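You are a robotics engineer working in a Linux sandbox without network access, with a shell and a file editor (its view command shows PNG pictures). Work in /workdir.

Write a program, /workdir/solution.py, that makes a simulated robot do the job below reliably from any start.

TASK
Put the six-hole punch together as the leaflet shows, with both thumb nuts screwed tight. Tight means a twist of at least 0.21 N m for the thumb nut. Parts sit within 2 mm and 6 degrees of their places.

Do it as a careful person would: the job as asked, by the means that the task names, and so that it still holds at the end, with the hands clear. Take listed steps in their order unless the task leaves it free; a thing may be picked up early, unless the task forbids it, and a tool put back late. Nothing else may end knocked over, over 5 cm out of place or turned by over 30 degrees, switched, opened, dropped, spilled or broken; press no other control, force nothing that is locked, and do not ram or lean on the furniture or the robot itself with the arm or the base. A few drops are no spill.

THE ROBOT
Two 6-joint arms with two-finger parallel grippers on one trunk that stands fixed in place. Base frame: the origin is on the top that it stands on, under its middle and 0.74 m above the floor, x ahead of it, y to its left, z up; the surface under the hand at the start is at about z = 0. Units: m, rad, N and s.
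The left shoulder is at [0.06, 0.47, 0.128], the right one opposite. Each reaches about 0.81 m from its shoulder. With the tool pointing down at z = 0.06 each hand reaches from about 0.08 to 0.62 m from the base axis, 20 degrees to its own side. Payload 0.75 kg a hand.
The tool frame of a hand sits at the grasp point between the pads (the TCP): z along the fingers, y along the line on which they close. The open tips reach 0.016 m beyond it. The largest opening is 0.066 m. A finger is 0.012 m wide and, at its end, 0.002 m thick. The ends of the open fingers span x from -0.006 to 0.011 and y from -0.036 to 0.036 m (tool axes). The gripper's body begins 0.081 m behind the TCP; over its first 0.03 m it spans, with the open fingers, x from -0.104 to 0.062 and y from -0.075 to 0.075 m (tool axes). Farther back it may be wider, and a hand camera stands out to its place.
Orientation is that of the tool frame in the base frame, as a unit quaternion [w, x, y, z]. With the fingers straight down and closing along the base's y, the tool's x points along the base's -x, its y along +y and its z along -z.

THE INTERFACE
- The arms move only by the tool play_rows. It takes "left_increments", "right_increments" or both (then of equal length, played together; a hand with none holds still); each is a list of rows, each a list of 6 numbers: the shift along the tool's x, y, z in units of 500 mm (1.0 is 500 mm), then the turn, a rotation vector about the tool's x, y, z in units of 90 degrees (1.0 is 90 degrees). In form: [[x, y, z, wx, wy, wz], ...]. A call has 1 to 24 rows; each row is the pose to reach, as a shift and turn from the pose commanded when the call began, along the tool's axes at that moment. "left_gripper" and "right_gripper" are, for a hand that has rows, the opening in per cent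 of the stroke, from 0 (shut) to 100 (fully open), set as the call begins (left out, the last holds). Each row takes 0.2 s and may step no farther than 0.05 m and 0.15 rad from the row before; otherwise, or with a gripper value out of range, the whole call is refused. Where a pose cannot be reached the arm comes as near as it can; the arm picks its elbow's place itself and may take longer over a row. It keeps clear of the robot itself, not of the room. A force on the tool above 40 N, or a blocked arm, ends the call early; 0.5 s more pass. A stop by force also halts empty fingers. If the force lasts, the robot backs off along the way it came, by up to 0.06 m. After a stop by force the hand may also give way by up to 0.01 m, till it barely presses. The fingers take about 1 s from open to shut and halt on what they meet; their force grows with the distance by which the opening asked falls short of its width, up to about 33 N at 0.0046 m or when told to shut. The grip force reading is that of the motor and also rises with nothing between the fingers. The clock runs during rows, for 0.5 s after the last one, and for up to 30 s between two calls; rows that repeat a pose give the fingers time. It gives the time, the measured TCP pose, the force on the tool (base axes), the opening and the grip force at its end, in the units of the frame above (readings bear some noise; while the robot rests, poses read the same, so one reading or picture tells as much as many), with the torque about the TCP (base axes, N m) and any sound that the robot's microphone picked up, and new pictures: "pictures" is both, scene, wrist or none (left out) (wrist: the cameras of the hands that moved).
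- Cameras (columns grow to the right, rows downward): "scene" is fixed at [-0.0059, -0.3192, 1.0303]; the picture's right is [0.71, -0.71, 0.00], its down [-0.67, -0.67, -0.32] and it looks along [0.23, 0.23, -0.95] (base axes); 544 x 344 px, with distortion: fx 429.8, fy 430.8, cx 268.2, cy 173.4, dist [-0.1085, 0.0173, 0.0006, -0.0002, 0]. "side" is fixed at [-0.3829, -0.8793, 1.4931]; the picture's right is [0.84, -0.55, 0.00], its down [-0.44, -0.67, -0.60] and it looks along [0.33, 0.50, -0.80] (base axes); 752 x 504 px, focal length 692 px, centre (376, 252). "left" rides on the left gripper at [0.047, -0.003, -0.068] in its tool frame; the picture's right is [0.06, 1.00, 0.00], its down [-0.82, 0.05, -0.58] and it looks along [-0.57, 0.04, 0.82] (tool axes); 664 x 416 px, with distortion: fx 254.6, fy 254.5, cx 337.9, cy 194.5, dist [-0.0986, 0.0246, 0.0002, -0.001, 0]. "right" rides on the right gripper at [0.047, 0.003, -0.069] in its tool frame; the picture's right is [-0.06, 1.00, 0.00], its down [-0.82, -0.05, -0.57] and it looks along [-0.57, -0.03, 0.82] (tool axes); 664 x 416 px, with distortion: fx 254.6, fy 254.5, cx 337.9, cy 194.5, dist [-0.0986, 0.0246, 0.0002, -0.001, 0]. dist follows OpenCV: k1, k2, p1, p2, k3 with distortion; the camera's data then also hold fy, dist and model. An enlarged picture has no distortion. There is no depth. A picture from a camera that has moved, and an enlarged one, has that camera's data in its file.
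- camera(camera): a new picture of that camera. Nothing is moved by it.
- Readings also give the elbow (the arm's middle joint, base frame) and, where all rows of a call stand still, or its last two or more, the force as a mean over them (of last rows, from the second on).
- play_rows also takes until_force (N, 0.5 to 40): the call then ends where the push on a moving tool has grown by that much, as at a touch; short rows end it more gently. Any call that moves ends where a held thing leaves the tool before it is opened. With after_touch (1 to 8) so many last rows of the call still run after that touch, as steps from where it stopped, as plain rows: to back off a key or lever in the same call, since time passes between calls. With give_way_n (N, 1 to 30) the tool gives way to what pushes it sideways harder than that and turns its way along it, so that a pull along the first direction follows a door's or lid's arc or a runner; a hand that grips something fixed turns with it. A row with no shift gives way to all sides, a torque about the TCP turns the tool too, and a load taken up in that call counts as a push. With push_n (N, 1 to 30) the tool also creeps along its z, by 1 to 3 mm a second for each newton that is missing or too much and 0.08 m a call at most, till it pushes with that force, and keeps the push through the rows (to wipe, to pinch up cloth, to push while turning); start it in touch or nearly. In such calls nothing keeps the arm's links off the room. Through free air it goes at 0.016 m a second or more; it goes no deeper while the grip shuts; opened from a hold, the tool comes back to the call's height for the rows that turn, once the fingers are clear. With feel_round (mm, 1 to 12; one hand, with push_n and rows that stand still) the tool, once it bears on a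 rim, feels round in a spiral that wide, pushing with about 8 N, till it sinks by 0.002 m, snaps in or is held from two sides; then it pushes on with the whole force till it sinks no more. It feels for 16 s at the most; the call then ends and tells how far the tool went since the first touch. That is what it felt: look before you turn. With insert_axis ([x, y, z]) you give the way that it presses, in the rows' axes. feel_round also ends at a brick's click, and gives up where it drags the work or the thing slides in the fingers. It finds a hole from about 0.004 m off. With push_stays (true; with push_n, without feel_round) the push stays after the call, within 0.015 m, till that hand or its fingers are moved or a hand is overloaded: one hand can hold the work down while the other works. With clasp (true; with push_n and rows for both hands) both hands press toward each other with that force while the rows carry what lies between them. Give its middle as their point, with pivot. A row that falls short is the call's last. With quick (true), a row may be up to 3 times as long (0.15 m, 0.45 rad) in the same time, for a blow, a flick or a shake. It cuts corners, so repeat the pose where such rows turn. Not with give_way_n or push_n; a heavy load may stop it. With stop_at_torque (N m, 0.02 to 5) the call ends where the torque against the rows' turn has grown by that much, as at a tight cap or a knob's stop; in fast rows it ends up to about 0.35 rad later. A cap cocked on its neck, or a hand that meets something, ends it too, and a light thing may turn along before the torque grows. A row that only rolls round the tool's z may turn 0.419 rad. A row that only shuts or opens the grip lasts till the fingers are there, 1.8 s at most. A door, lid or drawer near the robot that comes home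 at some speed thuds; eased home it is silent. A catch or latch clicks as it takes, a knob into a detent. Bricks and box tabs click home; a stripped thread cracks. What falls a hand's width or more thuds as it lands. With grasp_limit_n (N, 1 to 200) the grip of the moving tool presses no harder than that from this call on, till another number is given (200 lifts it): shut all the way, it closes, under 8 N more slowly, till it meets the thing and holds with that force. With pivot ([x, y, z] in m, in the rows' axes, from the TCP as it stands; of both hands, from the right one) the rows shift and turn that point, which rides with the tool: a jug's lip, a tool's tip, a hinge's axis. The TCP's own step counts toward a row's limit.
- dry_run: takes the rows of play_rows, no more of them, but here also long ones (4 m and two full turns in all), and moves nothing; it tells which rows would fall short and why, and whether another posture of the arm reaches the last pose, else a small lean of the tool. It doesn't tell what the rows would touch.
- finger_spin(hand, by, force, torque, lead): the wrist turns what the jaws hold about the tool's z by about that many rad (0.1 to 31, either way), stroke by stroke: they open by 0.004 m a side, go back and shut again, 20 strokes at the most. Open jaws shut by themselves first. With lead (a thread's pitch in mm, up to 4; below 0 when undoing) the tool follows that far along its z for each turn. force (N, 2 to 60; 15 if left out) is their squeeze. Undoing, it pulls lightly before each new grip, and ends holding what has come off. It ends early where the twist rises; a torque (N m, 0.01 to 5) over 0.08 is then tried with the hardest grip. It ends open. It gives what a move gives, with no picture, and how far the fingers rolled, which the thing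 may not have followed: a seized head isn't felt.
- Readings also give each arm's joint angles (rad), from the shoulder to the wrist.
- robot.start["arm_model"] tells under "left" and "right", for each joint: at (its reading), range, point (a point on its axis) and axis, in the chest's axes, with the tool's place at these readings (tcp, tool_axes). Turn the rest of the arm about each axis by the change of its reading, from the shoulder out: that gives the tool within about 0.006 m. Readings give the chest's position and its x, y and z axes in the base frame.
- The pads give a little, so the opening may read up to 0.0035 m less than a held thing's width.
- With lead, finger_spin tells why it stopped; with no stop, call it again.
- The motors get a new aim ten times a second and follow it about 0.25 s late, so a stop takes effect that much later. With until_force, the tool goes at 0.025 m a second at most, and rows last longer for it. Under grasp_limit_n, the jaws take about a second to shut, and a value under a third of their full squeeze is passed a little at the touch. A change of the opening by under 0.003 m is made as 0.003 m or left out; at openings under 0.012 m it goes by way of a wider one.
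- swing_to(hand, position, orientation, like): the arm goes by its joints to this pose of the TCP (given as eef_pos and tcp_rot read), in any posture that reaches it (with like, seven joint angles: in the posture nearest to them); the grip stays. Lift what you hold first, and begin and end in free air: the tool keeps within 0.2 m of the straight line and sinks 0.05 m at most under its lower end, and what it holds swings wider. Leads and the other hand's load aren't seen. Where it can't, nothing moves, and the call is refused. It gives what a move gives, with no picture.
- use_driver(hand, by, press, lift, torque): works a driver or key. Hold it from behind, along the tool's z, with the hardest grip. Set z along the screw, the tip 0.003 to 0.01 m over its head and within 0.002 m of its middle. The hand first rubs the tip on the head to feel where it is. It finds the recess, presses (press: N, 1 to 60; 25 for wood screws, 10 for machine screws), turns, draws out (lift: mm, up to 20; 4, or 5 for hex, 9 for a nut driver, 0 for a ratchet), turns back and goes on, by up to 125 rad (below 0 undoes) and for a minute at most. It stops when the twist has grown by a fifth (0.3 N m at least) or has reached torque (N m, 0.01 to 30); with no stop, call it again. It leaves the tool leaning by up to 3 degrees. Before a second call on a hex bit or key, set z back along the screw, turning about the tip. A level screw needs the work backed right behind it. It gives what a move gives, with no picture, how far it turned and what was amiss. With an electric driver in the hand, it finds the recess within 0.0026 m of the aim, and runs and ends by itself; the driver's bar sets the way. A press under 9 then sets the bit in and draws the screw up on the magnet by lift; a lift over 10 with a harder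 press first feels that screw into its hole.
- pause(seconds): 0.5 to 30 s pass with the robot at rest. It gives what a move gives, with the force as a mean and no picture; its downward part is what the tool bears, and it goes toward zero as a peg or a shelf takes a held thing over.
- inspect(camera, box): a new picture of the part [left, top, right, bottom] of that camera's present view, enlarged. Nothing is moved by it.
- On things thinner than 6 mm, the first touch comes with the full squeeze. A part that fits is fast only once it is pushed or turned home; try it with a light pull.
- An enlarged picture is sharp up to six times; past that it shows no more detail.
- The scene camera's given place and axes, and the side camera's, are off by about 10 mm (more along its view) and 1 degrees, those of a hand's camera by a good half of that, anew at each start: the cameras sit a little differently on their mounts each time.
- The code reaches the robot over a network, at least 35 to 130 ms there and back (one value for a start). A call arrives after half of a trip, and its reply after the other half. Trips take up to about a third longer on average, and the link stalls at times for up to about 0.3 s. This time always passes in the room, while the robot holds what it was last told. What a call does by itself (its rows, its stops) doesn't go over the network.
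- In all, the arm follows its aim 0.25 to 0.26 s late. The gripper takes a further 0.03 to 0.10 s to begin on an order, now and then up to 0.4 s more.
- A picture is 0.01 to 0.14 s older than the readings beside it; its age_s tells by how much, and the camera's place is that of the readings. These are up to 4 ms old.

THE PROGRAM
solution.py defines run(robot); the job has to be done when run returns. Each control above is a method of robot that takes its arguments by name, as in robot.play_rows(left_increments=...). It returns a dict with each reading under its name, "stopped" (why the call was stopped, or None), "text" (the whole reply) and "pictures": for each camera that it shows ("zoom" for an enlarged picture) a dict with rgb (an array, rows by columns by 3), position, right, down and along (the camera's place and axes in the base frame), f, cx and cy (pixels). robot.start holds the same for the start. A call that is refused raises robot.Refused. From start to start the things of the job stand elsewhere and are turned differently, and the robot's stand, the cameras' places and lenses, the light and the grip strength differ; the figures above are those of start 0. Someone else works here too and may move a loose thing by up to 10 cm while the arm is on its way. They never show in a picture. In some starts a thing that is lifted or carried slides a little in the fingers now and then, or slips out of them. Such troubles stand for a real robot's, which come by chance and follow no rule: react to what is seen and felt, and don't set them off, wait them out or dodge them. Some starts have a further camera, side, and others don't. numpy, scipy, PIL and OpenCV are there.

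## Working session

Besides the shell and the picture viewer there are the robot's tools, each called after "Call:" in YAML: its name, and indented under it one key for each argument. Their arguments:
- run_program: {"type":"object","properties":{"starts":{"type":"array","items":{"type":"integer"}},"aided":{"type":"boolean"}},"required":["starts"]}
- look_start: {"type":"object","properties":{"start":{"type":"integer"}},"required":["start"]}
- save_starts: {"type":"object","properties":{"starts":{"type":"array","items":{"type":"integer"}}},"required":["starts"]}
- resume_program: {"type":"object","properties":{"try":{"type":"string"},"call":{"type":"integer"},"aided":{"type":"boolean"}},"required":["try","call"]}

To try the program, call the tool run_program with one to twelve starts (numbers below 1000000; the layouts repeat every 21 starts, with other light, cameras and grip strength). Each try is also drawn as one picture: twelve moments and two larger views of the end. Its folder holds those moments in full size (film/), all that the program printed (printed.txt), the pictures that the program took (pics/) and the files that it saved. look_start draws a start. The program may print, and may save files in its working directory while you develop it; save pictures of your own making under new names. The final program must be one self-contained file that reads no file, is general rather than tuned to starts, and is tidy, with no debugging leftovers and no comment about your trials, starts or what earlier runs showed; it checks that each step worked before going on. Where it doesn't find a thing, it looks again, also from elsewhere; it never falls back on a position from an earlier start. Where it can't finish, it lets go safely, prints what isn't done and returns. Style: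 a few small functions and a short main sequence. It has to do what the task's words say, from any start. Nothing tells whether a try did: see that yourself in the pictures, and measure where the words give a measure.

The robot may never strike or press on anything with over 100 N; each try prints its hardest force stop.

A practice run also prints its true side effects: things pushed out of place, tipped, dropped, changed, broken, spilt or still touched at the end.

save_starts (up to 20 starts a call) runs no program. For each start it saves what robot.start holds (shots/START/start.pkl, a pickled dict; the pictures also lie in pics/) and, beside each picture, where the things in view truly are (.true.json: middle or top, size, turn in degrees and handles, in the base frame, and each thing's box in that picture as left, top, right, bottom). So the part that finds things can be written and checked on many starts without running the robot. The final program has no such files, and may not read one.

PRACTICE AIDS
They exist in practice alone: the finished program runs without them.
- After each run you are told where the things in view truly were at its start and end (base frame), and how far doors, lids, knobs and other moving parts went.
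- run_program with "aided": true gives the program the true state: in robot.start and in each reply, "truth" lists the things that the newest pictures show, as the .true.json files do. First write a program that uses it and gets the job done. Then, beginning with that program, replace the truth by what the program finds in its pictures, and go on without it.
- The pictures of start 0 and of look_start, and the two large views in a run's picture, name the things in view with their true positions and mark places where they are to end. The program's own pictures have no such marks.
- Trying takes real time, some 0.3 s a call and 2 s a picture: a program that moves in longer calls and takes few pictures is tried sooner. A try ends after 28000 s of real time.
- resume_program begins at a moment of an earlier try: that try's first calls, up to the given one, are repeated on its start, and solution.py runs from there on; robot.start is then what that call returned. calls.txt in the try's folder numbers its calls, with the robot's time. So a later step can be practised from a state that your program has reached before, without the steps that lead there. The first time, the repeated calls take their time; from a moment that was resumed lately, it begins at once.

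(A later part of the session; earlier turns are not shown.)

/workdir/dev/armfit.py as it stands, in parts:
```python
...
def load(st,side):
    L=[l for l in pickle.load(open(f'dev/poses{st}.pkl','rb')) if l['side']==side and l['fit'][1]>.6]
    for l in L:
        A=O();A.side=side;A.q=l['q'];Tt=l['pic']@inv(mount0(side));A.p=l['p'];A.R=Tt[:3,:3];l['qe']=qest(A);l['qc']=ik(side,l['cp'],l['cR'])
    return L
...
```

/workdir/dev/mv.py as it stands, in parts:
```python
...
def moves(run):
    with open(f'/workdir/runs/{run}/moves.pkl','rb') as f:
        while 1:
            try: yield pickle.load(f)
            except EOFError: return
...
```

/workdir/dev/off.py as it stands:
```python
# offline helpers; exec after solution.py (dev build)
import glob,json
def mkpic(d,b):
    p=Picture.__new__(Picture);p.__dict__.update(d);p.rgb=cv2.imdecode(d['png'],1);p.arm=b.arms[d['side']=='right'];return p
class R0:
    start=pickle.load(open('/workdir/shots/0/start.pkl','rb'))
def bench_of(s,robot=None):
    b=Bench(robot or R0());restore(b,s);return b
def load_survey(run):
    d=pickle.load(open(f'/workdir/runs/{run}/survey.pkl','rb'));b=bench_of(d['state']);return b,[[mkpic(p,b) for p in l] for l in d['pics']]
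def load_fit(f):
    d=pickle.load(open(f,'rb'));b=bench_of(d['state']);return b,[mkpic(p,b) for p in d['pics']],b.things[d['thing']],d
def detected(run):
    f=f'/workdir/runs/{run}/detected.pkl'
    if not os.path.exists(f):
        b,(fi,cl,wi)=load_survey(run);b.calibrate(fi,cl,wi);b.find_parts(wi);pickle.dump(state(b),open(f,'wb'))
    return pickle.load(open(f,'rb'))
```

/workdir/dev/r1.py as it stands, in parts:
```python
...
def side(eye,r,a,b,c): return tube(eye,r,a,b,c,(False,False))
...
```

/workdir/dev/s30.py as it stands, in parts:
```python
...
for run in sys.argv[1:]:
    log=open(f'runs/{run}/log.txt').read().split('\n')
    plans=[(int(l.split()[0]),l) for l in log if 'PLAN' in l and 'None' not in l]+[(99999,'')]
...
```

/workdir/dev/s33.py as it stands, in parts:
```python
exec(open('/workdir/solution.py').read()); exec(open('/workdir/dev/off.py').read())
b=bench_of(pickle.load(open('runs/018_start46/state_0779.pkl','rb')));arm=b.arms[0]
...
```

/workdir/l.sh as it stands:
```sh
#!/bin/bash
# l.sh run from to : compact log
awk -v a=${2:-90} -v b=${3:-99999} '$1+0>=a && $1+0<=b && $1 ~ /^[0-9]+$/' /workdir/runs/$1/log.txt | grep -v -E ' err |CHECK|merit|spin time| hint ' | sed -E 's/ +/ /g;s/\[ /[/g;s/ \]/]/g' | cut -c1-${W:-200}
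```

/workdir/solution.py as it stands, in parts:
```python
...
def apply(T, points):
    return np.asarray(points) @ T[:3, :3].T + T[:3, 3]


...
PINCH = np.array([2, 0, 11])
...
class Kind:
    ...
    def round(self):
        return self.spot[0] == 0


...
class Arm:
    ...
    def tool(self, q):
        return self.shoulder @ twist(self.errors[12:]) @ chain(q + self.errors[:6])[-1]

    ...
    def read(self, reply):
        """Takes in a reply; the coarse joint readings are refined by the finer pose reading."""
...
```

View /workdir/v/a.png

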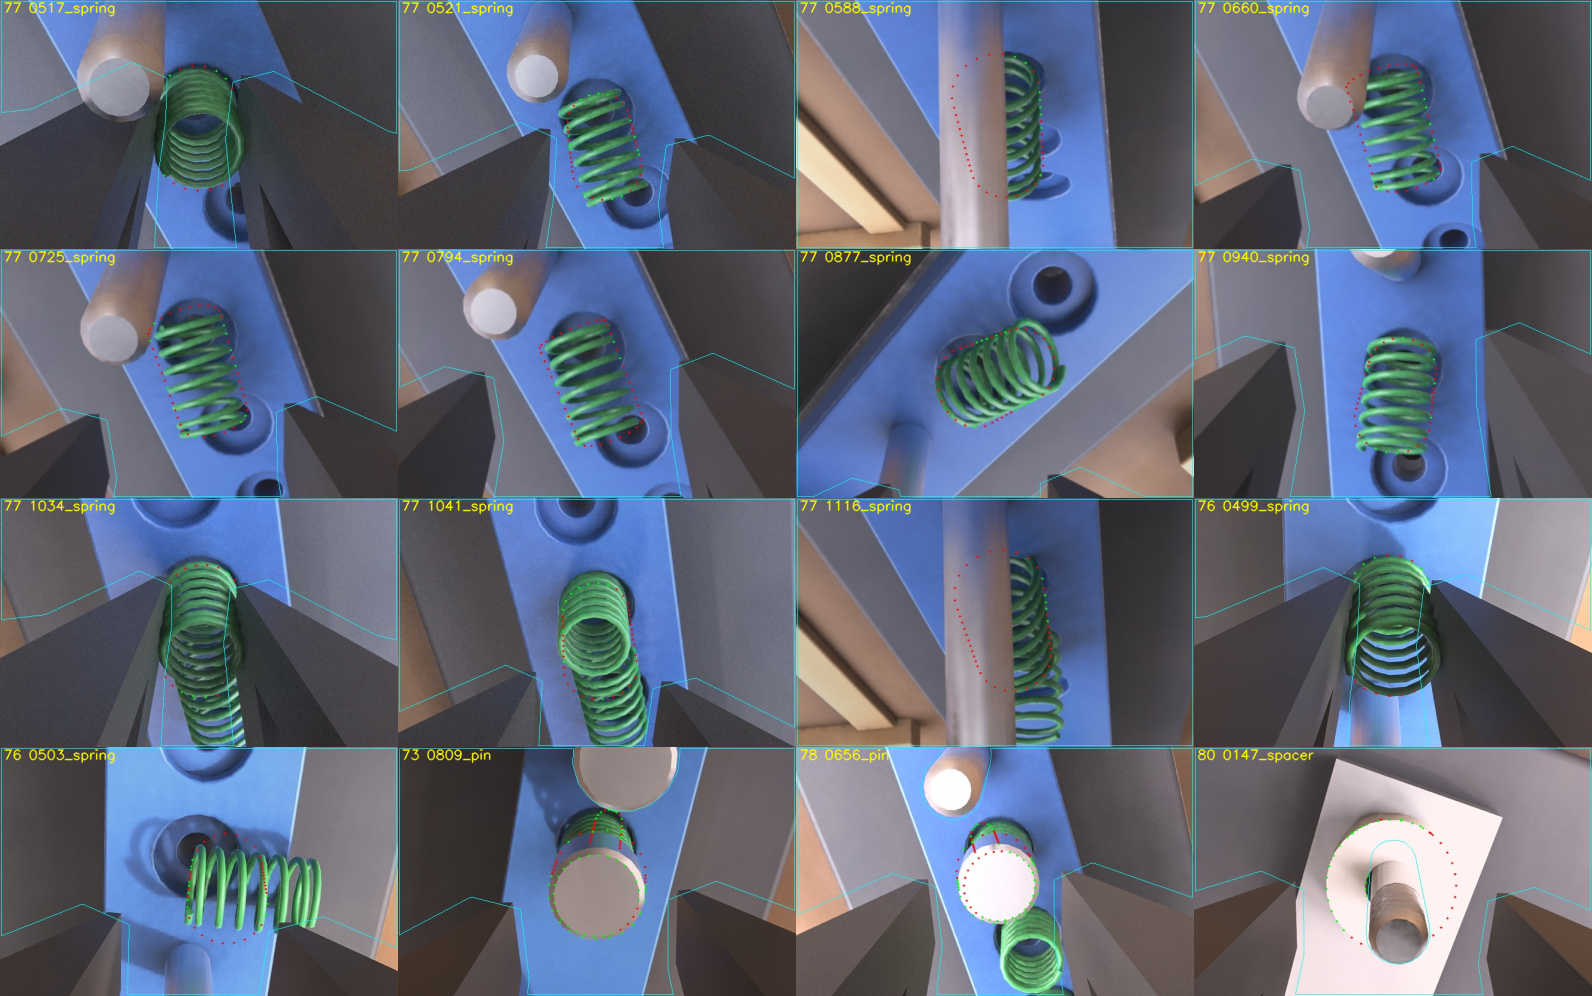

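```bash
cd /workdir; export OMP_NUM_THREADS=1; cat > dev/s34.py <<'EOF'
exec(open('/workdir/solution.py').read()); exec(open('/workdir/dev/off.py').read())
import re
note=lambda *a:None
def moves(run):
    f=open(f'runs/{run}/moves.pkl','rb');out={}
    try:
        while 1: m=pickle.load(f);out[m[0]]=m
    except EOFError: return out
for run in sorted(os.path.basename(r) for r in glob.glob('runs/%s_*'%sys.argv[1])):
    log=open(f'runs/{run}/log.txt').read().split('\n');M=moves(run)
    for i,l in enumerate(log):
        if ' at ' in l and 'fit spring' in log[i-1] and 'grip 18' in log[i+1]:
            n=int(l.split()[0]);g=int(log[i+1].split()[0])
            b,P,t,d=load_fit(f'runs/{run}/fits/{n:04d}_spring.pkl');arm=P[0].arm
            T0=arm.tool(P[0].q);pinch=lambda q:(T0[:3,:3].T@(apply(arm.tool(q),PINCH)-apply(T0,PINCH)))
            nxt=[x for x in log[i+2:i+4] if 'fit spring' in x]
            print(run[9:],n,arm.side[0],re.sub(r'\s+',' ',l[10:].split(']')[0]),'|',*[pinch(M[k][5]).round(1) for k in range(n+1,g+2) if k in M],'op',[round(M[k][6],1) for k in range(n+1,g+1) if k in M],re.sub(r'\s+',' ',nxt[0])[17:23] if nxt else '')
EOF
python3 dev/s34.py 019 | cut -c1-150
```

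```text
63 431 l [ 0. 0. 10.6 0. -7. 4.4 | [-0.3 -0.2 -0.1] [-0.6 -0.1  0.1] [  5.4   0.2 -29.4] op [11.2, 18.2]  0.814
63 457 l [ 0.1 -0.2 11.2 -0.2 4.2 -4.  | [-1.1 -0.   0.3] [-1.3 -0.2  0.2] [ -1.1  -0.6 -29.5] op [11.7, 17.6]  0.755
63 483 l [ 0.2 0.3 10.9 0.1 1.8 -2.  | [-0.5 -0.2  0.3] [-0.6 -0.3  0.2] [  1.4  -0.7 -28.7] op [11.7, 17.6]  0.764
63 509 l [ 0.5 0. 11.4 0. -7.1 5.7 | [ 1.2 -0.5  0.5] [ 0.7 -0.8  0.4] [  9.2  -0.1 -28.3] op [11.7, 17.6]  0.823
63 540 l [ 0.3 -0.3 11.3 -0.3 1.6 -1.1 | [0.4 0.1 0.5] [0.3 0.2 0.3] [  1.5  -0.1 -29.7] op [11.5, 18.5]  0.796
63 571 l [ -0.3 0.1 11.1 -0.1 -21.6 -6.2 | [-1.1 -0.4  1.3] [-0.7  0.2  1.1] [  5.3  -0.5 -28.1] op [11.5, 18.5]  0.754
66 463 l [ -0.2 0.2 11.2 0. -19.8 3.2 | [-0.3 -0.6 -0. ] [-0.4 -0.5 -0.1] [  6.6  -0.  -30.4] op [11.0, 18.1]  0.829
66 492 l [ 0.2 -0.8 10.6 0. 15.1 1.3 | [ 0.   0.6 -1.3] [ 0.1  0.6 -1.2] [  0.4   0.6 -31.4] op [11.0, 18.1]  0.821
66 516 l [ 0. -0.5 11.5 -0.2 -15.5 2.  | [0.1 0.4 2.1] [0.1 0.5 2.1] [  1.9   0.2 -28. ] op [11.0, 18.1]  0.835
66 547 l [-0.1 -0.1 10.9 -0.1 15.2 1.2 | [-0.7 -0.5 -4.4] [-1.  -0.3 -4.1] [ -0.5  -0.  -34. ] op [11.0, 18.1]  0.820
66 575 l [ -0.3 0.2 10.6 -0.1 -29.2 2.8 | [ 0.5  0.7 -2.8] [ 0.9  1.1 -2.8] [  4.8   1.4 -31.5] op [11.0, 18.1]  0.754
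66 605 l [ 0. 0.2 10.7 -0.3 -4.6 0.8 | [0.2 0.2 0.3] [0.2 0.4 0.2] [  1.3  -0.4 -28.7] op [11.0, 18.1]  0.816
67 486 l [-0.1 -0.1 11.6 -0.4 -5.1 1.3 | [-0.5  0.4  1.2] [-1.   0.6  1.2] [  4.    0.8 -28.7] op [10.9, 18.1]  0.861
67 518 l [ 0.1 0.4 11. -0.1 -2.2 1.8 | [-0.8 -0.1  0.8] [-0.8 -0.2  0.8] [ -0.3  -0.1 -29.7] op [11.5, 17.4]  0.863
67 547 l [-0.3 -0.4 11.2 0. -5.6 2.7 | [-1.2  1.1  0.2] [-1.3  1.   0.1] [ -0.6   1.2 -30.6] op [11.5, 17.6]  0.874
67 572 l [ -0.2 0.2 10.9 0. -16.2 4.4 | [-0.3  0.   0.8] [-0.2  0.1  0.7] [  1.9   0.6 -30.7] op [10.9, 18.1]  0.860
67 596 l [ -0.2 0.6 9.9 -0.1 -25.7 6.  | [-0.4  0.1 -0. ] [-0.4  0.2 -0. ] [  1.5   0.7 -30.7] op [10.9, 18.1]  0.866
67 625 l [0.4 0.7 9.4 0. 2.8 8.8 | [-0.3 -0.5 -1.4] [-0.4 -0.3 -1.2] [ -2.    1.  -31.2] op [10.9, 18.1]  0.849
68 417 l [ -0.4 -0.1 11. 0. -19.1 3.4 | [-0.9  0.6  0.5] [-0.8  0.5  0.5] [  5.4   0.7 -30.4] op [10.9, 17.8]  0.858
68 442 l [ 0.1 0.5 10.9 -0.1 -10.4 -1.5 | [-0.4 -0.1  0.9] [-0.4 -0.1  0.9] [  1.3  -0.9 -29.9] op [10.9, 17.8]  0.846
68 493 l [-0.4 -0.1 10.2 -0.1 -4.2 -3.7 | [-0.6 -0.1 -0. ] [-0.7 -0.3 -0.1] [  0.1  -0.8 -30.4] op [11.5, 17.5]  0.815
68 523 l [ 0. 0.2 10.3 0. 8. 0.6 | [-1.2 -0.8 -1.9] [-1.2 -0.9 -1.7] [ -0.3  -0.8 -32.8] op [10.9, 17.8]  0.810
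68 551 l [ 0.4 -0.2 10.5 -0.1 5.6 1.3 | [-0.1  0.1 -1.3] [-0.1 -0.1 -1.3] [  1.1  -0.3 -32.6] op [11.5, 17.5]  0.815
68 575 l [-0.1 -0.2 10.5 -0.1 -2.8 -2.2 | [-0.7  0.4  0.8] [0.3 0.4 0.4] [  1.2  -0.  -31. ] op [10.9, 17.8]  0.839
70 449 l [ -0.5 0. 11.5 -0.2 -34.5 4.3 | [-0.1 -0.2  0.7] [-0.6 -0.3  0.6] [  6.9   0.4 -29.8] op [11.2, 18.2]  0.823
70 476 l [ 0. -0.2 11.9 -0.1 -8.8 2.8 | [-0.7 -0.   1.1] [-0.7  0.   1.1] [  0.4  -0.2 -28.7] op [11.9, 17.8]  0.772
70 508 l [ 0.8 -0.2 11.5 0. -4. 6.2 | [0.  0.3 1.2] [0.1 0.5 1.2] [  0.    0.9 -28. ] op [11.7, 17.6]  0.820
70 623 l [ 0.3 0.5 10.6 -0.6 13.5 4.3 | [-0.1 -0.4  0.1] [-0.1 -0.2  0.1] [ 13.7  -1.  -25.6] op [11.2, 18.2]  0.671
70 667 l [-0.2 0.2 10.8 -0.3 0.2 1.7 | [-0.  -0.7  0.8] [-0.2 -0.2  0.7] [  0.4  -0.1 -28.8] op [11.2, 18.2]  0.805
70 694 l [-0.4 0.3 11. -0.4 -9.7 -0.2 | [-0.5 -0.6  0.8] [-0.5 -0.1  0.7] [ -0.5  -0.1 -28. ] op [11.5, 17.6]  0.819
72 465 l [ -0.6 1. 11.7 0.2 -14.8 1.4 | [-1.4 -0.7  2.9] [-1.4 -0.3  2.9] [  2.8   1.2 -23.8] op [11.0, 18.0]  0.890
72 495 l [ 0. 0.2 10.4 -0.5 4.8 -1.7 | [-0.5  0.5 -0.2] [0.5 0.  1.6] [  1.2   1.5 -28.3] op [11.0, 18.0]  0.854
72 576 l [ 1.3 -0.3 11.4 0. 2.8 1.9 | [0.3 0.3 1.7] [ 1.5 -0.   1.4] [  0.4  -0.3 -29.6] op [11.8, 17.7]  0.813
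72 673 l [ 0.9 0. 11.1 0.1 -0.1 8.1 | [ 1.5  0.3 -4.9] [ 1.6 -0.3 -4.9] [  6.1  -0.5 -40.7] op [11.0, 18.0]  0.892
72 703 r [ 0.5 -0.8 11.1 -0.2 16.3 0.1 | [ 0.1  1.6 -1.2] [-0.7  1.8 -0.9] [ -0.2   1.7 -29.5] op [11.0, 18.0]  0.817
72 737 l [ 0. 0.1 11.3 0.2 -7. -3.  | [-1.  -0.2  0. ] [-0.7 -0.  -2.7] [ -1.    0.  -34.6] op [11.0, 18.0]  0.864
73 451 l [ -0.5 0.1 10.8 0. -37.9 -2.  | [-0.5 -0.5  0.1] [-0.8  0.1  0. ] [  4.6  -0.2 -31. ] op [11.6, 17.5]  0.781
73 480 l [ 0.2 0.5 11.3 0.2 3.1 -13.6 | [-0.7 -0.   0.7] [-0.6 -0.   0.7] [ -0.1  -0.3 -29.5] op [11.1, 17.9]  0.853
73 510 l [ 0.6 -0.3 12.1 0.2 -8.9 -9.6 | [0.1 0.5 1.2] [0.4 0.2 1.1] [ -0.3  -0.5 -30. ] op [11.6, 17.5]  0.715
73 551 l [ 0.2 -0.1 11. 0. 6.2 3.1 | [-0.2  0.6 -1.6] [ 0.2  0.5 -1.4] [  0.3  -0.1 -33.1] op [11.6, 17.5]  0.847
73 577 l [-0.3 -0.7 11.4 0.3 9.4 -6.5 | [-1.6  0.1 -2.2] [-1.6  0.2 -2. ] [ -1.1  -0.1 -33. ] op [11.1, 17.9]  0.824
73 609 l [-0.1 0.6 12. 0.3 -6. -1.4 | [ 1.  -1.3 -0.6] [ 0.7 -1.1 -0.4] [ 16.3  -2.  -25.4] op [11.1, 17.9]  0.686
76 421 l [ -0.7 -0.2 11.2 0.2 -29.8 -5.3 | [-0.2  0.5  0. ] [-1.1  0.7  0.1] [  5.6  -0.  -30.1] op [11.5, 17.5]  0.846
76 446 l [ 0.1 0.2 11.2 0.1 6.3 2.7 | [-0.7  0.4 -1. ] [-0.6  0.3 -0.9] [  1.2   1.  -31.6] op [11.5, 17.5]  0.839
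76 472 l [ 0.2 0.3 11.5 0.3 -6.8 5.4 | [0.3 0.  1.6] [1.  1.  1.2] [  1.3   1.7 -30.2] op [11.5, 17.5]  0.849
76 499 l [-0.2 0.9 11.3 -0.2 7.9 3.1 | [ 0.1 -2.3 -1.9] [-0.2 -1.8 -2. ] [  0.9  -1.8 -32.9] op [11.0, 18.0]  0.158
76 598 r [ -0.5 0.4 11.1 -0.1 -15.8 -0.6 | [-0.3 -1.6 -0.1] [-0.3 -1.5 -0.1] [  6.8  -0.9 -29.2] op [11.5, 18.5]  0.832
76 627 l [-0.1 0.4 11. 0. -7.3 8.3 | [0.2 0.2 1.1] [0.2 0.6 1. ] [  1.7   0.7 -30.2] op [11.0, 18.0]  0.797
76 653 l [-0.7 1.1 11.5 -0.1 14.5 7.8 | [ 0.  -0.6 -1.1] [-0.6 -0.3 -1.1] [ -0.5  -0.8 -31.4] op [11.3, 18.0]  0.621
77 434 l [-0.6 0.1 10.9 0. -3.4 -0.9 | [-0.1 -0.4  0.2] [-0.1 -0.5  0.2] [  6.   -1.3 -28.7] op [11.0, 18.0]  0.860
77 460 l [-0.3 -0.7 11.1 0. 9.1 -2.9 | [-0.7 -0.2 -0.9] [-0.7 -0.3 -0.8] [  0.9  -1.8 -30.7] op [11.0, 18.0]  0.795
77 487 l [ -0.6 -0.3 11.4 -0.1 -13.4 1.7 | [-0.7 -0.3  1.1] [-0.7 -0.3  1.1] [  0.4  -1.7 -27.7] op [11.0, 18.0]  0.788
77 517 l [ 0. 0. 10.9 -0.1 -14.8 1.  | [ 1.8  0.2 -2.6] [ 1.8  0.1 -2.5] [  6.4   0.8 -31.6] op [11.6, 17.7]  0.285
77 1037 l [ 1. 0.4 10.7 0.1 6.1 5.  | [ 0.3 -0.1 -1.2] [ 0.2 -0.1 -1.3] [ -1.6  -0.3 -32.5] op [11.0, 18.0]  0.228
78 472 l [ -0.3 0.3 10.9 -0.1 -14. 7.4 | [-0.9  0.1 -0. ] [-1.   1.1  0.1] [  4.6   1.9 -29. ] op [11.7, 17.7]  0.849
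78 509 l [-0.1 0.1 11. 0.3 5. 0.1 | [-0.6 -0.1 -1.3] [-0.2 -0.2 -1.3] [  0.4   0.3 -31.3] op [11.5, 17.7]  0.821
78 542 l [ 0.1 0.1 10.8 -0.1 3.5 -2.  | [-0.4  0.  -0.5] [-0.3  0.1 -0.4] [  0.6   0.3 -29.7] op [11.5, 18.4]  0.820
78 571 l [ 0.2 0.1 10.9 -0.2 -16.6 0.  | [0.5 0.3 0.8] [0.7 1.  0.6] [ -2.2   1.6 -27.1] op [11.3, 18.2]  0.734
78 596 r [ -0.6 0. 10.7 0.1 -25.2 4.1 | [-0.4  0.5  0.1] [-0.5  0.4  0.1] [  6.1   0.7 -30. ] op [11.3, 18.2]  0.758
78 621 l [-0.1 -0.1 11.1 0. -1.3 -0.9 | [-0.   0.3  0.8] [0.4 1.  0.6] [  0.8   0.3 -30.8] op [11.3, 18.2]  0.790
80 713 l [ -0.2 -0.4 10.7 -0.1 -14.8 -5.5 | [ 0.3  0.6 -0.1] [ 0.5  1.  -0.2] [  6.7   0.5 -31.4] op [11.1, 18.1]  0.855
80 744 l [-0.3 0. 11.4 0.1 -5.9 -0.7 | [-0.7 -0.2  0.6] [-0.7 -0.4  0.5] [  3.6  -0.3 -30.9] op [11.1, 18.1]  0.824
80 774 l [ 0.2 0.1 10.9 0. 13.4 -3.5 | [-0.7  0.5 -2.8] [-1.2 -0.  -2.7] [ -1.1   0.1 -33.8] op [11.1, 18.1]  0.854
80 803 l [ 0.3 0.5 11.8 -0.2 3.4 6.6 | [ 0.8 -0.4 -0.4] [ 0.9 -0.4 -0.4] [  5.1  -0.4 -31.6] op [11.1, 18.1]  0.868
80 832 l [ 0.2 0.3 10.9 -0.1 -7.6 -2.7 | [ 0.4 -0.6  0.6] [ 0.  -0.7  1. ] [ -4.3  -0.6 -27.7] op [11.6, 17.6]  0.719
80 860 l [ 0.6 -0.7 11. -0.1 4.8 2.  | [ 0.4  1.2 -2.1] [ 0.3  1.2 -2.1] [  0.2   1.6 -32.3] op [11.1, 18.1]  0.866
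81 445 l [ -1. -0.2 10.9 0. -56.8 2.3 | [-1.1  0.6  0.3] [-1.4  0.7  0.3] [  9.4   1.  -28.1] op [10.9, 17.9]  0.829
81 476 l [ 0.1 -0.6 10.9 0.1 11.7 3.1 | [ 0.4  0.3 -1. ] [ 0.3  0.1 -1. ] [  1.5  -0.4 -31. ] op [10.9, 17.9]  0.874
81 505 l [-0.2 -0.1 10.4 0.1 1.6 0.6 | [-0.2  1.  -0.5] [-0.6  0.7 -0.1] [  2.    0.3 -29.6] op [10.9, 17.9]  0.845
81 533 l [ 0. 0.1 11.4 -0.1 2.4 3.3 | [0.2 0.5 0.1] [0.2 0.5 0.2] [  1.4   0.1 -30.4] op [10.9, 17.9]  0.854
81 559 l [ 0.1 0.6 10.6 0. 6.6 3.6 | [-0.  -0.5 -0.4] [ 0.4 -0.8 -0.2] [  2.2  -1.3 -31.4] op [10.9, 17.9]  0.814
81 586 l [ 0.3 0.2 9.8 -0.2 15.1 -0.4 | [ 1.6 -1.2 -1.8] [ 1.5 -1.4 -1.9] [  2.   -2.3 -31.3] op [10.9, 17.9]  0.833
```

```bash
cd /workdir; export OMP_NUM_THREADS=1; grep -v -E "merit|CHECK" runs/019_start80/log.txt | awk '$1>=505 && $1<=555' | sed -E 's/ +/ /g;s/\[ /[/g;s/ \]/]/g' | grep -v hint | tail -32 | cut -c1-120; cat dev/mv.py;  python3 dev/mv.py 019_start80 527 537; W=150 ./l.sh 019_start80 634 720 | grep -E "PLAN| at "
```

```text
 515 err [1.5 -0.64 -0.41 0.07 -0.28 -0.25]
 516 err [0.74 0.8 -0.4 0.45 -0.32 -0.25]
 516 settle 1 [-0.59 -0.64 0.4] [-7. 5. 4.]
 517 grip 0 11.1 32.7
 521 fit spring q 0.88411003 [0.71 0.01 -0.01 -0.08 -14.11 -0.]
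 521 fit guide bar q 0.95 [-0.2 0.39 0.26 -0.98 -0.06 0.29]
 523 err [3.47 -4.37 -0. -0.69 -0.5 0.03]
 524 err [2.76 2.43 -0. -0.28 -0.51 0.]
 525 err [1.12 -2.66 -0. -0.44 -0.64 -0.01]
 526 err [2.46 0.66 -0. -0.15 -0.62 -0.01]
 527 err [0.96 1.23 -0. -0.02 -0.59 -0.]
 528 err [2.61 -0.21 -0. -0.16 -0.72 -0.01]
 529 err [-0.24 -0.98 -0. -0.15 -0.84 -0.01]
 529 settle 6 [0.09 0.34 0.05] [3. 17. 1.]
 532 fit spring q 0.8619083 [-0.62 0. -0.05 0.38 2.17 -0.]
 532 at [-1.5 -1.4 14.9 0.2 -13.9 -19.5] [-1.1, 0.6, 0.6]
 535 fit spring q 0.84739035 [-0.04 -0.03 -0.04 -0.19 3.5 0.]
 535 at [-0.1 -1.1 14.9 -0.2 1.4 -3.9] [1.5, -0.8, 5.3]
 539 fit spring q 0.87039244 [0.13 -0.02 -0.03 -0.98 -4.4 0.]
 539 fit guide bar q 0.9 [-0.09 -0.16 0.23 -2.32 1.63 0.01]
 541 err [5.93 -4.43 0. -0.63 -0.46 -0.03]
 542 err [2.49 0.3 0. -0.38 -0.5 -0.05]
 543 err [1.7 0.11 0. -0.32 -0.54 -0.07]
 544 err [0.91 -1.43 0. -0.36 -0.55 -0.07]
 545 err [1.56 -0.89 0. -0.36 -0.61 -0.07]
 546 err [1.58 -0.68 0. -0.36 -0.61 -0.07]
 547 err [0.97 0.39 0. -0.3 -0.59 -0.07]
 547 settle 6 [-0.34 -0.13 0.08] [6. 12. 4.]
 550 fit spring q 0.8760336 [-0.07 0.03 -0.01 0.38 7.14 -0.]
 550 at [-1.6 -1.3 14.2 0.3 -24.6 -11.7] [0.9, 0.4, 0.0]
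 553 fit spring q 0.8789931 [-0.05 -0.02 -0.01 0.31 3.11 0.]
 553 at [-0.7 -1.9 14.1 -0.1 0.2 -5.3] [0.1, -1.7, 2.1]
# mv.py run from to : commanded vs reached
exec(open('/workdir/solution.py').read());exec(open('/workdir/dev/off.py').read())
def moves(run):
    with open(f'/workdir/runs/{run}/moves.pkl','rb') as f:
        while 1:
            try: yield pickle.load(f)
            except EOFError: return
if __name__=='__main__':
  for c,side,q0,c0,path,q,op,t in moves(sys.argv[1]):
    if int(sys.argv[2])<=c<=int(sys.argv[3]):
        S=shift(60,470*(1 if side=='left' else -1),128);T=S@chain(q)[-1]
        print(c,side[0],len(path),'cmd',path[-1],'q-c',((q-path[-1]-slack(q)[0])*1000).round(),'tcp',T[:3,3].round(1),'cmdz %.1f'%(S@chain(path[-1])[-1])[2,3],op)
527 l 5 cmd [-1.25  0.56  1.24 -0.06  1.49 -0.23] q-c [-0. -1.  1. -1. -3.  2.] tcp [199.2  19.   74. ] cmdz 87.0 11.1
528 l 5 cmd [-1.25  0.56  1.24 -0.06  1.48 -0.23] q-c [-1.  0. -1. -3.  3.  0.] tcp [198.7  19.4  74.2] cmdz 86.7 11.1
529 l 5 cmd [-1.25  0.56  1.24 -0.06  1.48 -0.23] q-c [ 2. -0. -1. -3.  2.  3.] tcp [199.8  19.6  74.6] cmdz 87.2 11.1
530 l 14 cmd [-1.24  0.58  1.24 -0.06  1.49 -0.23] q-c [ -0. -11.   1.  -3.   3.  -0.] tcp [198.6  20.6  70. ] cmdz 77.9 11.1
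531 l 10 cmd [-1.24  0.58  1.24 -0.07  1.49 -0.23] q-c [ -0. -10.  -1.  -4.  -0.  -0.] tcp [197.9  20.1  69.9] cmdz 77.8 11.1
533 l 10 cmd [-1.25  0.56  1.24 -0.05  1.48 -0.24] q-c [ 1. -1.  2. -7. -2. -1.] tcp [198.6  19.5  70.1] cmdz 82.9 11.1
534 l 24 cmd [-1.25  0.57  1.25 -0.05  1.47 -0.24] q-c [-1. -9. -2. -2.  5.  2.] tcp [198.4  19.3  70. ] cmdz 77.9 11.1
536 l 11 cmd [-1.25  0.55  1.23 -0.05  1.5  -0.24] q-c [ 2. -1.  1. -6. -0.  2.] tcp [198.9  19.9  78.3] cmdz 90.8 11.1
537 l 23 cmd [-1.17  0.54  1.18 -0.02  1.63 -1.48] q-c [ 5. -5.  3. -8.  0. 10.] tcp [237.5  45.9 102.6] cmdz 113.7 11.1
 688 PLAN spring left pick [18.6 150.5 0.3 180.] pitch 10 to [197. 22. 41. -118.] open 25 0 12s 3
 713 at [-0.2 -0.4 10.7 -0.1 -14.8 -5.5] [-1.2, 3.0, -1.3]
```

```bash
cd /workdir; cat > /tmp/t.py <<'EOF'
import glob,re
for run in sorted(glob.glob('runs/01[589]_*')):
    log=[l for l in open(run+'/log.txt').read().split('\n')]
    cur=None;out=[];kind=''
    for l in log+['PLAN x']:
        if 'PLAN' in l:
            if out and kind=='spring' and len(out)>1: print(run[5:],head,' '.join(out))
            out=[];m=re.sub(r'[\[\]]',' ',l).split();kind=m[2] if len(m)>2 else '';head=' '.join(m[3:4]+m[10:11])
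        elif ' at ' in l:
            m=re.sub(r'[\[\]]',' ',l).split();out.append(m[4])
        elif 'fit guide' in l and out: out[-1]+='|'
EOF
python3 /tmp/t.py | cut -c1-140
```

```text
015_start22 left 20 13.3 13.2| 13. 12.6| 12.7 12.5| 12.8 12.7| 12.6 12.3
015_start22 left 20 23.4 21.6| 19.3 18.8| 18.4 18.3| 19.1 18.8| 18.7 18.2| 18.2 18.1
015_start22 left 10 12.5 11.9
015_start24 left 10 14.5 11.8
015_start24 right 0 16.5 15.9| 16.4 16.| 12.7 12.6| 15.6 15.4| 12.3
015_start25 left 0 13.1 12.
015_start25 left 0 14. 11.6
015_start29 left 20 13. 10.4
015_start31 left 30 15.1 15.2| 11.7
015_start32 left 20 13.3 13.2| 10.5
015_start32 left 20 14.4 11.4
015_start32 left 0 12.9 11.3
015_start56 left 20 13.6 14.2| 11.2
018_start43 left 0 12.9 10.5|
018_start44 left 0 14.1 10.8|
018_start45 left 10 13.7 13.4| 11.9|
018_start46 left 0 13.2 12.7| 11.1|
018_start50 left 10 14.8 14.9| 14.7 14.4| 15. 14.6| 16. 15.9| 12.6 12.7| 15.4 15.
018_start50 left 0 12.8 10.1|
018_start53 left 20 14.5 14.3| 10.7|
018_start55 left 0 12.7 12.5| 10.5|
018_start57 left 0 13.4 10.6|
018_start57 right 10 16. 15.9| 15.8 15.7| 15.9 15.9| 15.7 15.5| 15.2 15.1| 15.5 15.2
018_start57 right 10 12.8 12.8| 10.8|
018_start61 left 10 14.6 11.5|
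018_start61 right 0 12.8 11.|
019_start63 left 10 14.1 10.6|
019_start66 left 0 12.6 10.6|
019_start67 left 0 14.2 11.2|
019_start68 left 0 13.3 13.| 13.3 13.3| 10.2|
019_start70 left 0 13.2 11.5|
019_start70 left 30 13.8 12.5| 10.6|
019_start70 left 0 13.8 12.7| 10.8|
019_start72 left 0 13.1 12.9| 12.9 12.6| 12.3 11.4|
019_start72 right 0 14.2 11.1|
019_start73 left 0 14.5 14.2| 13.5 11.|
019_start73 left 30 14.7 12.|
019_start77 left 0 13.3 10.7|
019_start78 left 0 13.9 11.|
019_start80 left 10 14.9 14.9| 14.2 14.1| 14.4 13.6| 13.9 12.4| 13.9 14.1| 13.8 12.5
019_start80 left 10 13.6 11.4|
019_start80 left 0 13.2 11.|
019_start81 left 20 13.2 10.9|
```

```bash
cd /workdir; ls; wc -l src/*.py
```

```text
build.py
dev
e1.py
e2.py
ed.py
l.sh
log.txt
m.py
pics
runs
shots
solution.py
src
src_ctx3
src_ctx5a
src_ctx6a
src_ctx7a
src_ctx8a
start0
states
survey.pkl
v
  111 src/a_geometry.py
  245 src/b_vision.py
  207 src/c_parts.py
  199 src/d_arm.py
  121 src/e_scene.py
   55 src/f_calib.py
   82 src/g_plan.py
  252 src/h_bench.py
  508 src/i_job.py
 1780 total
```

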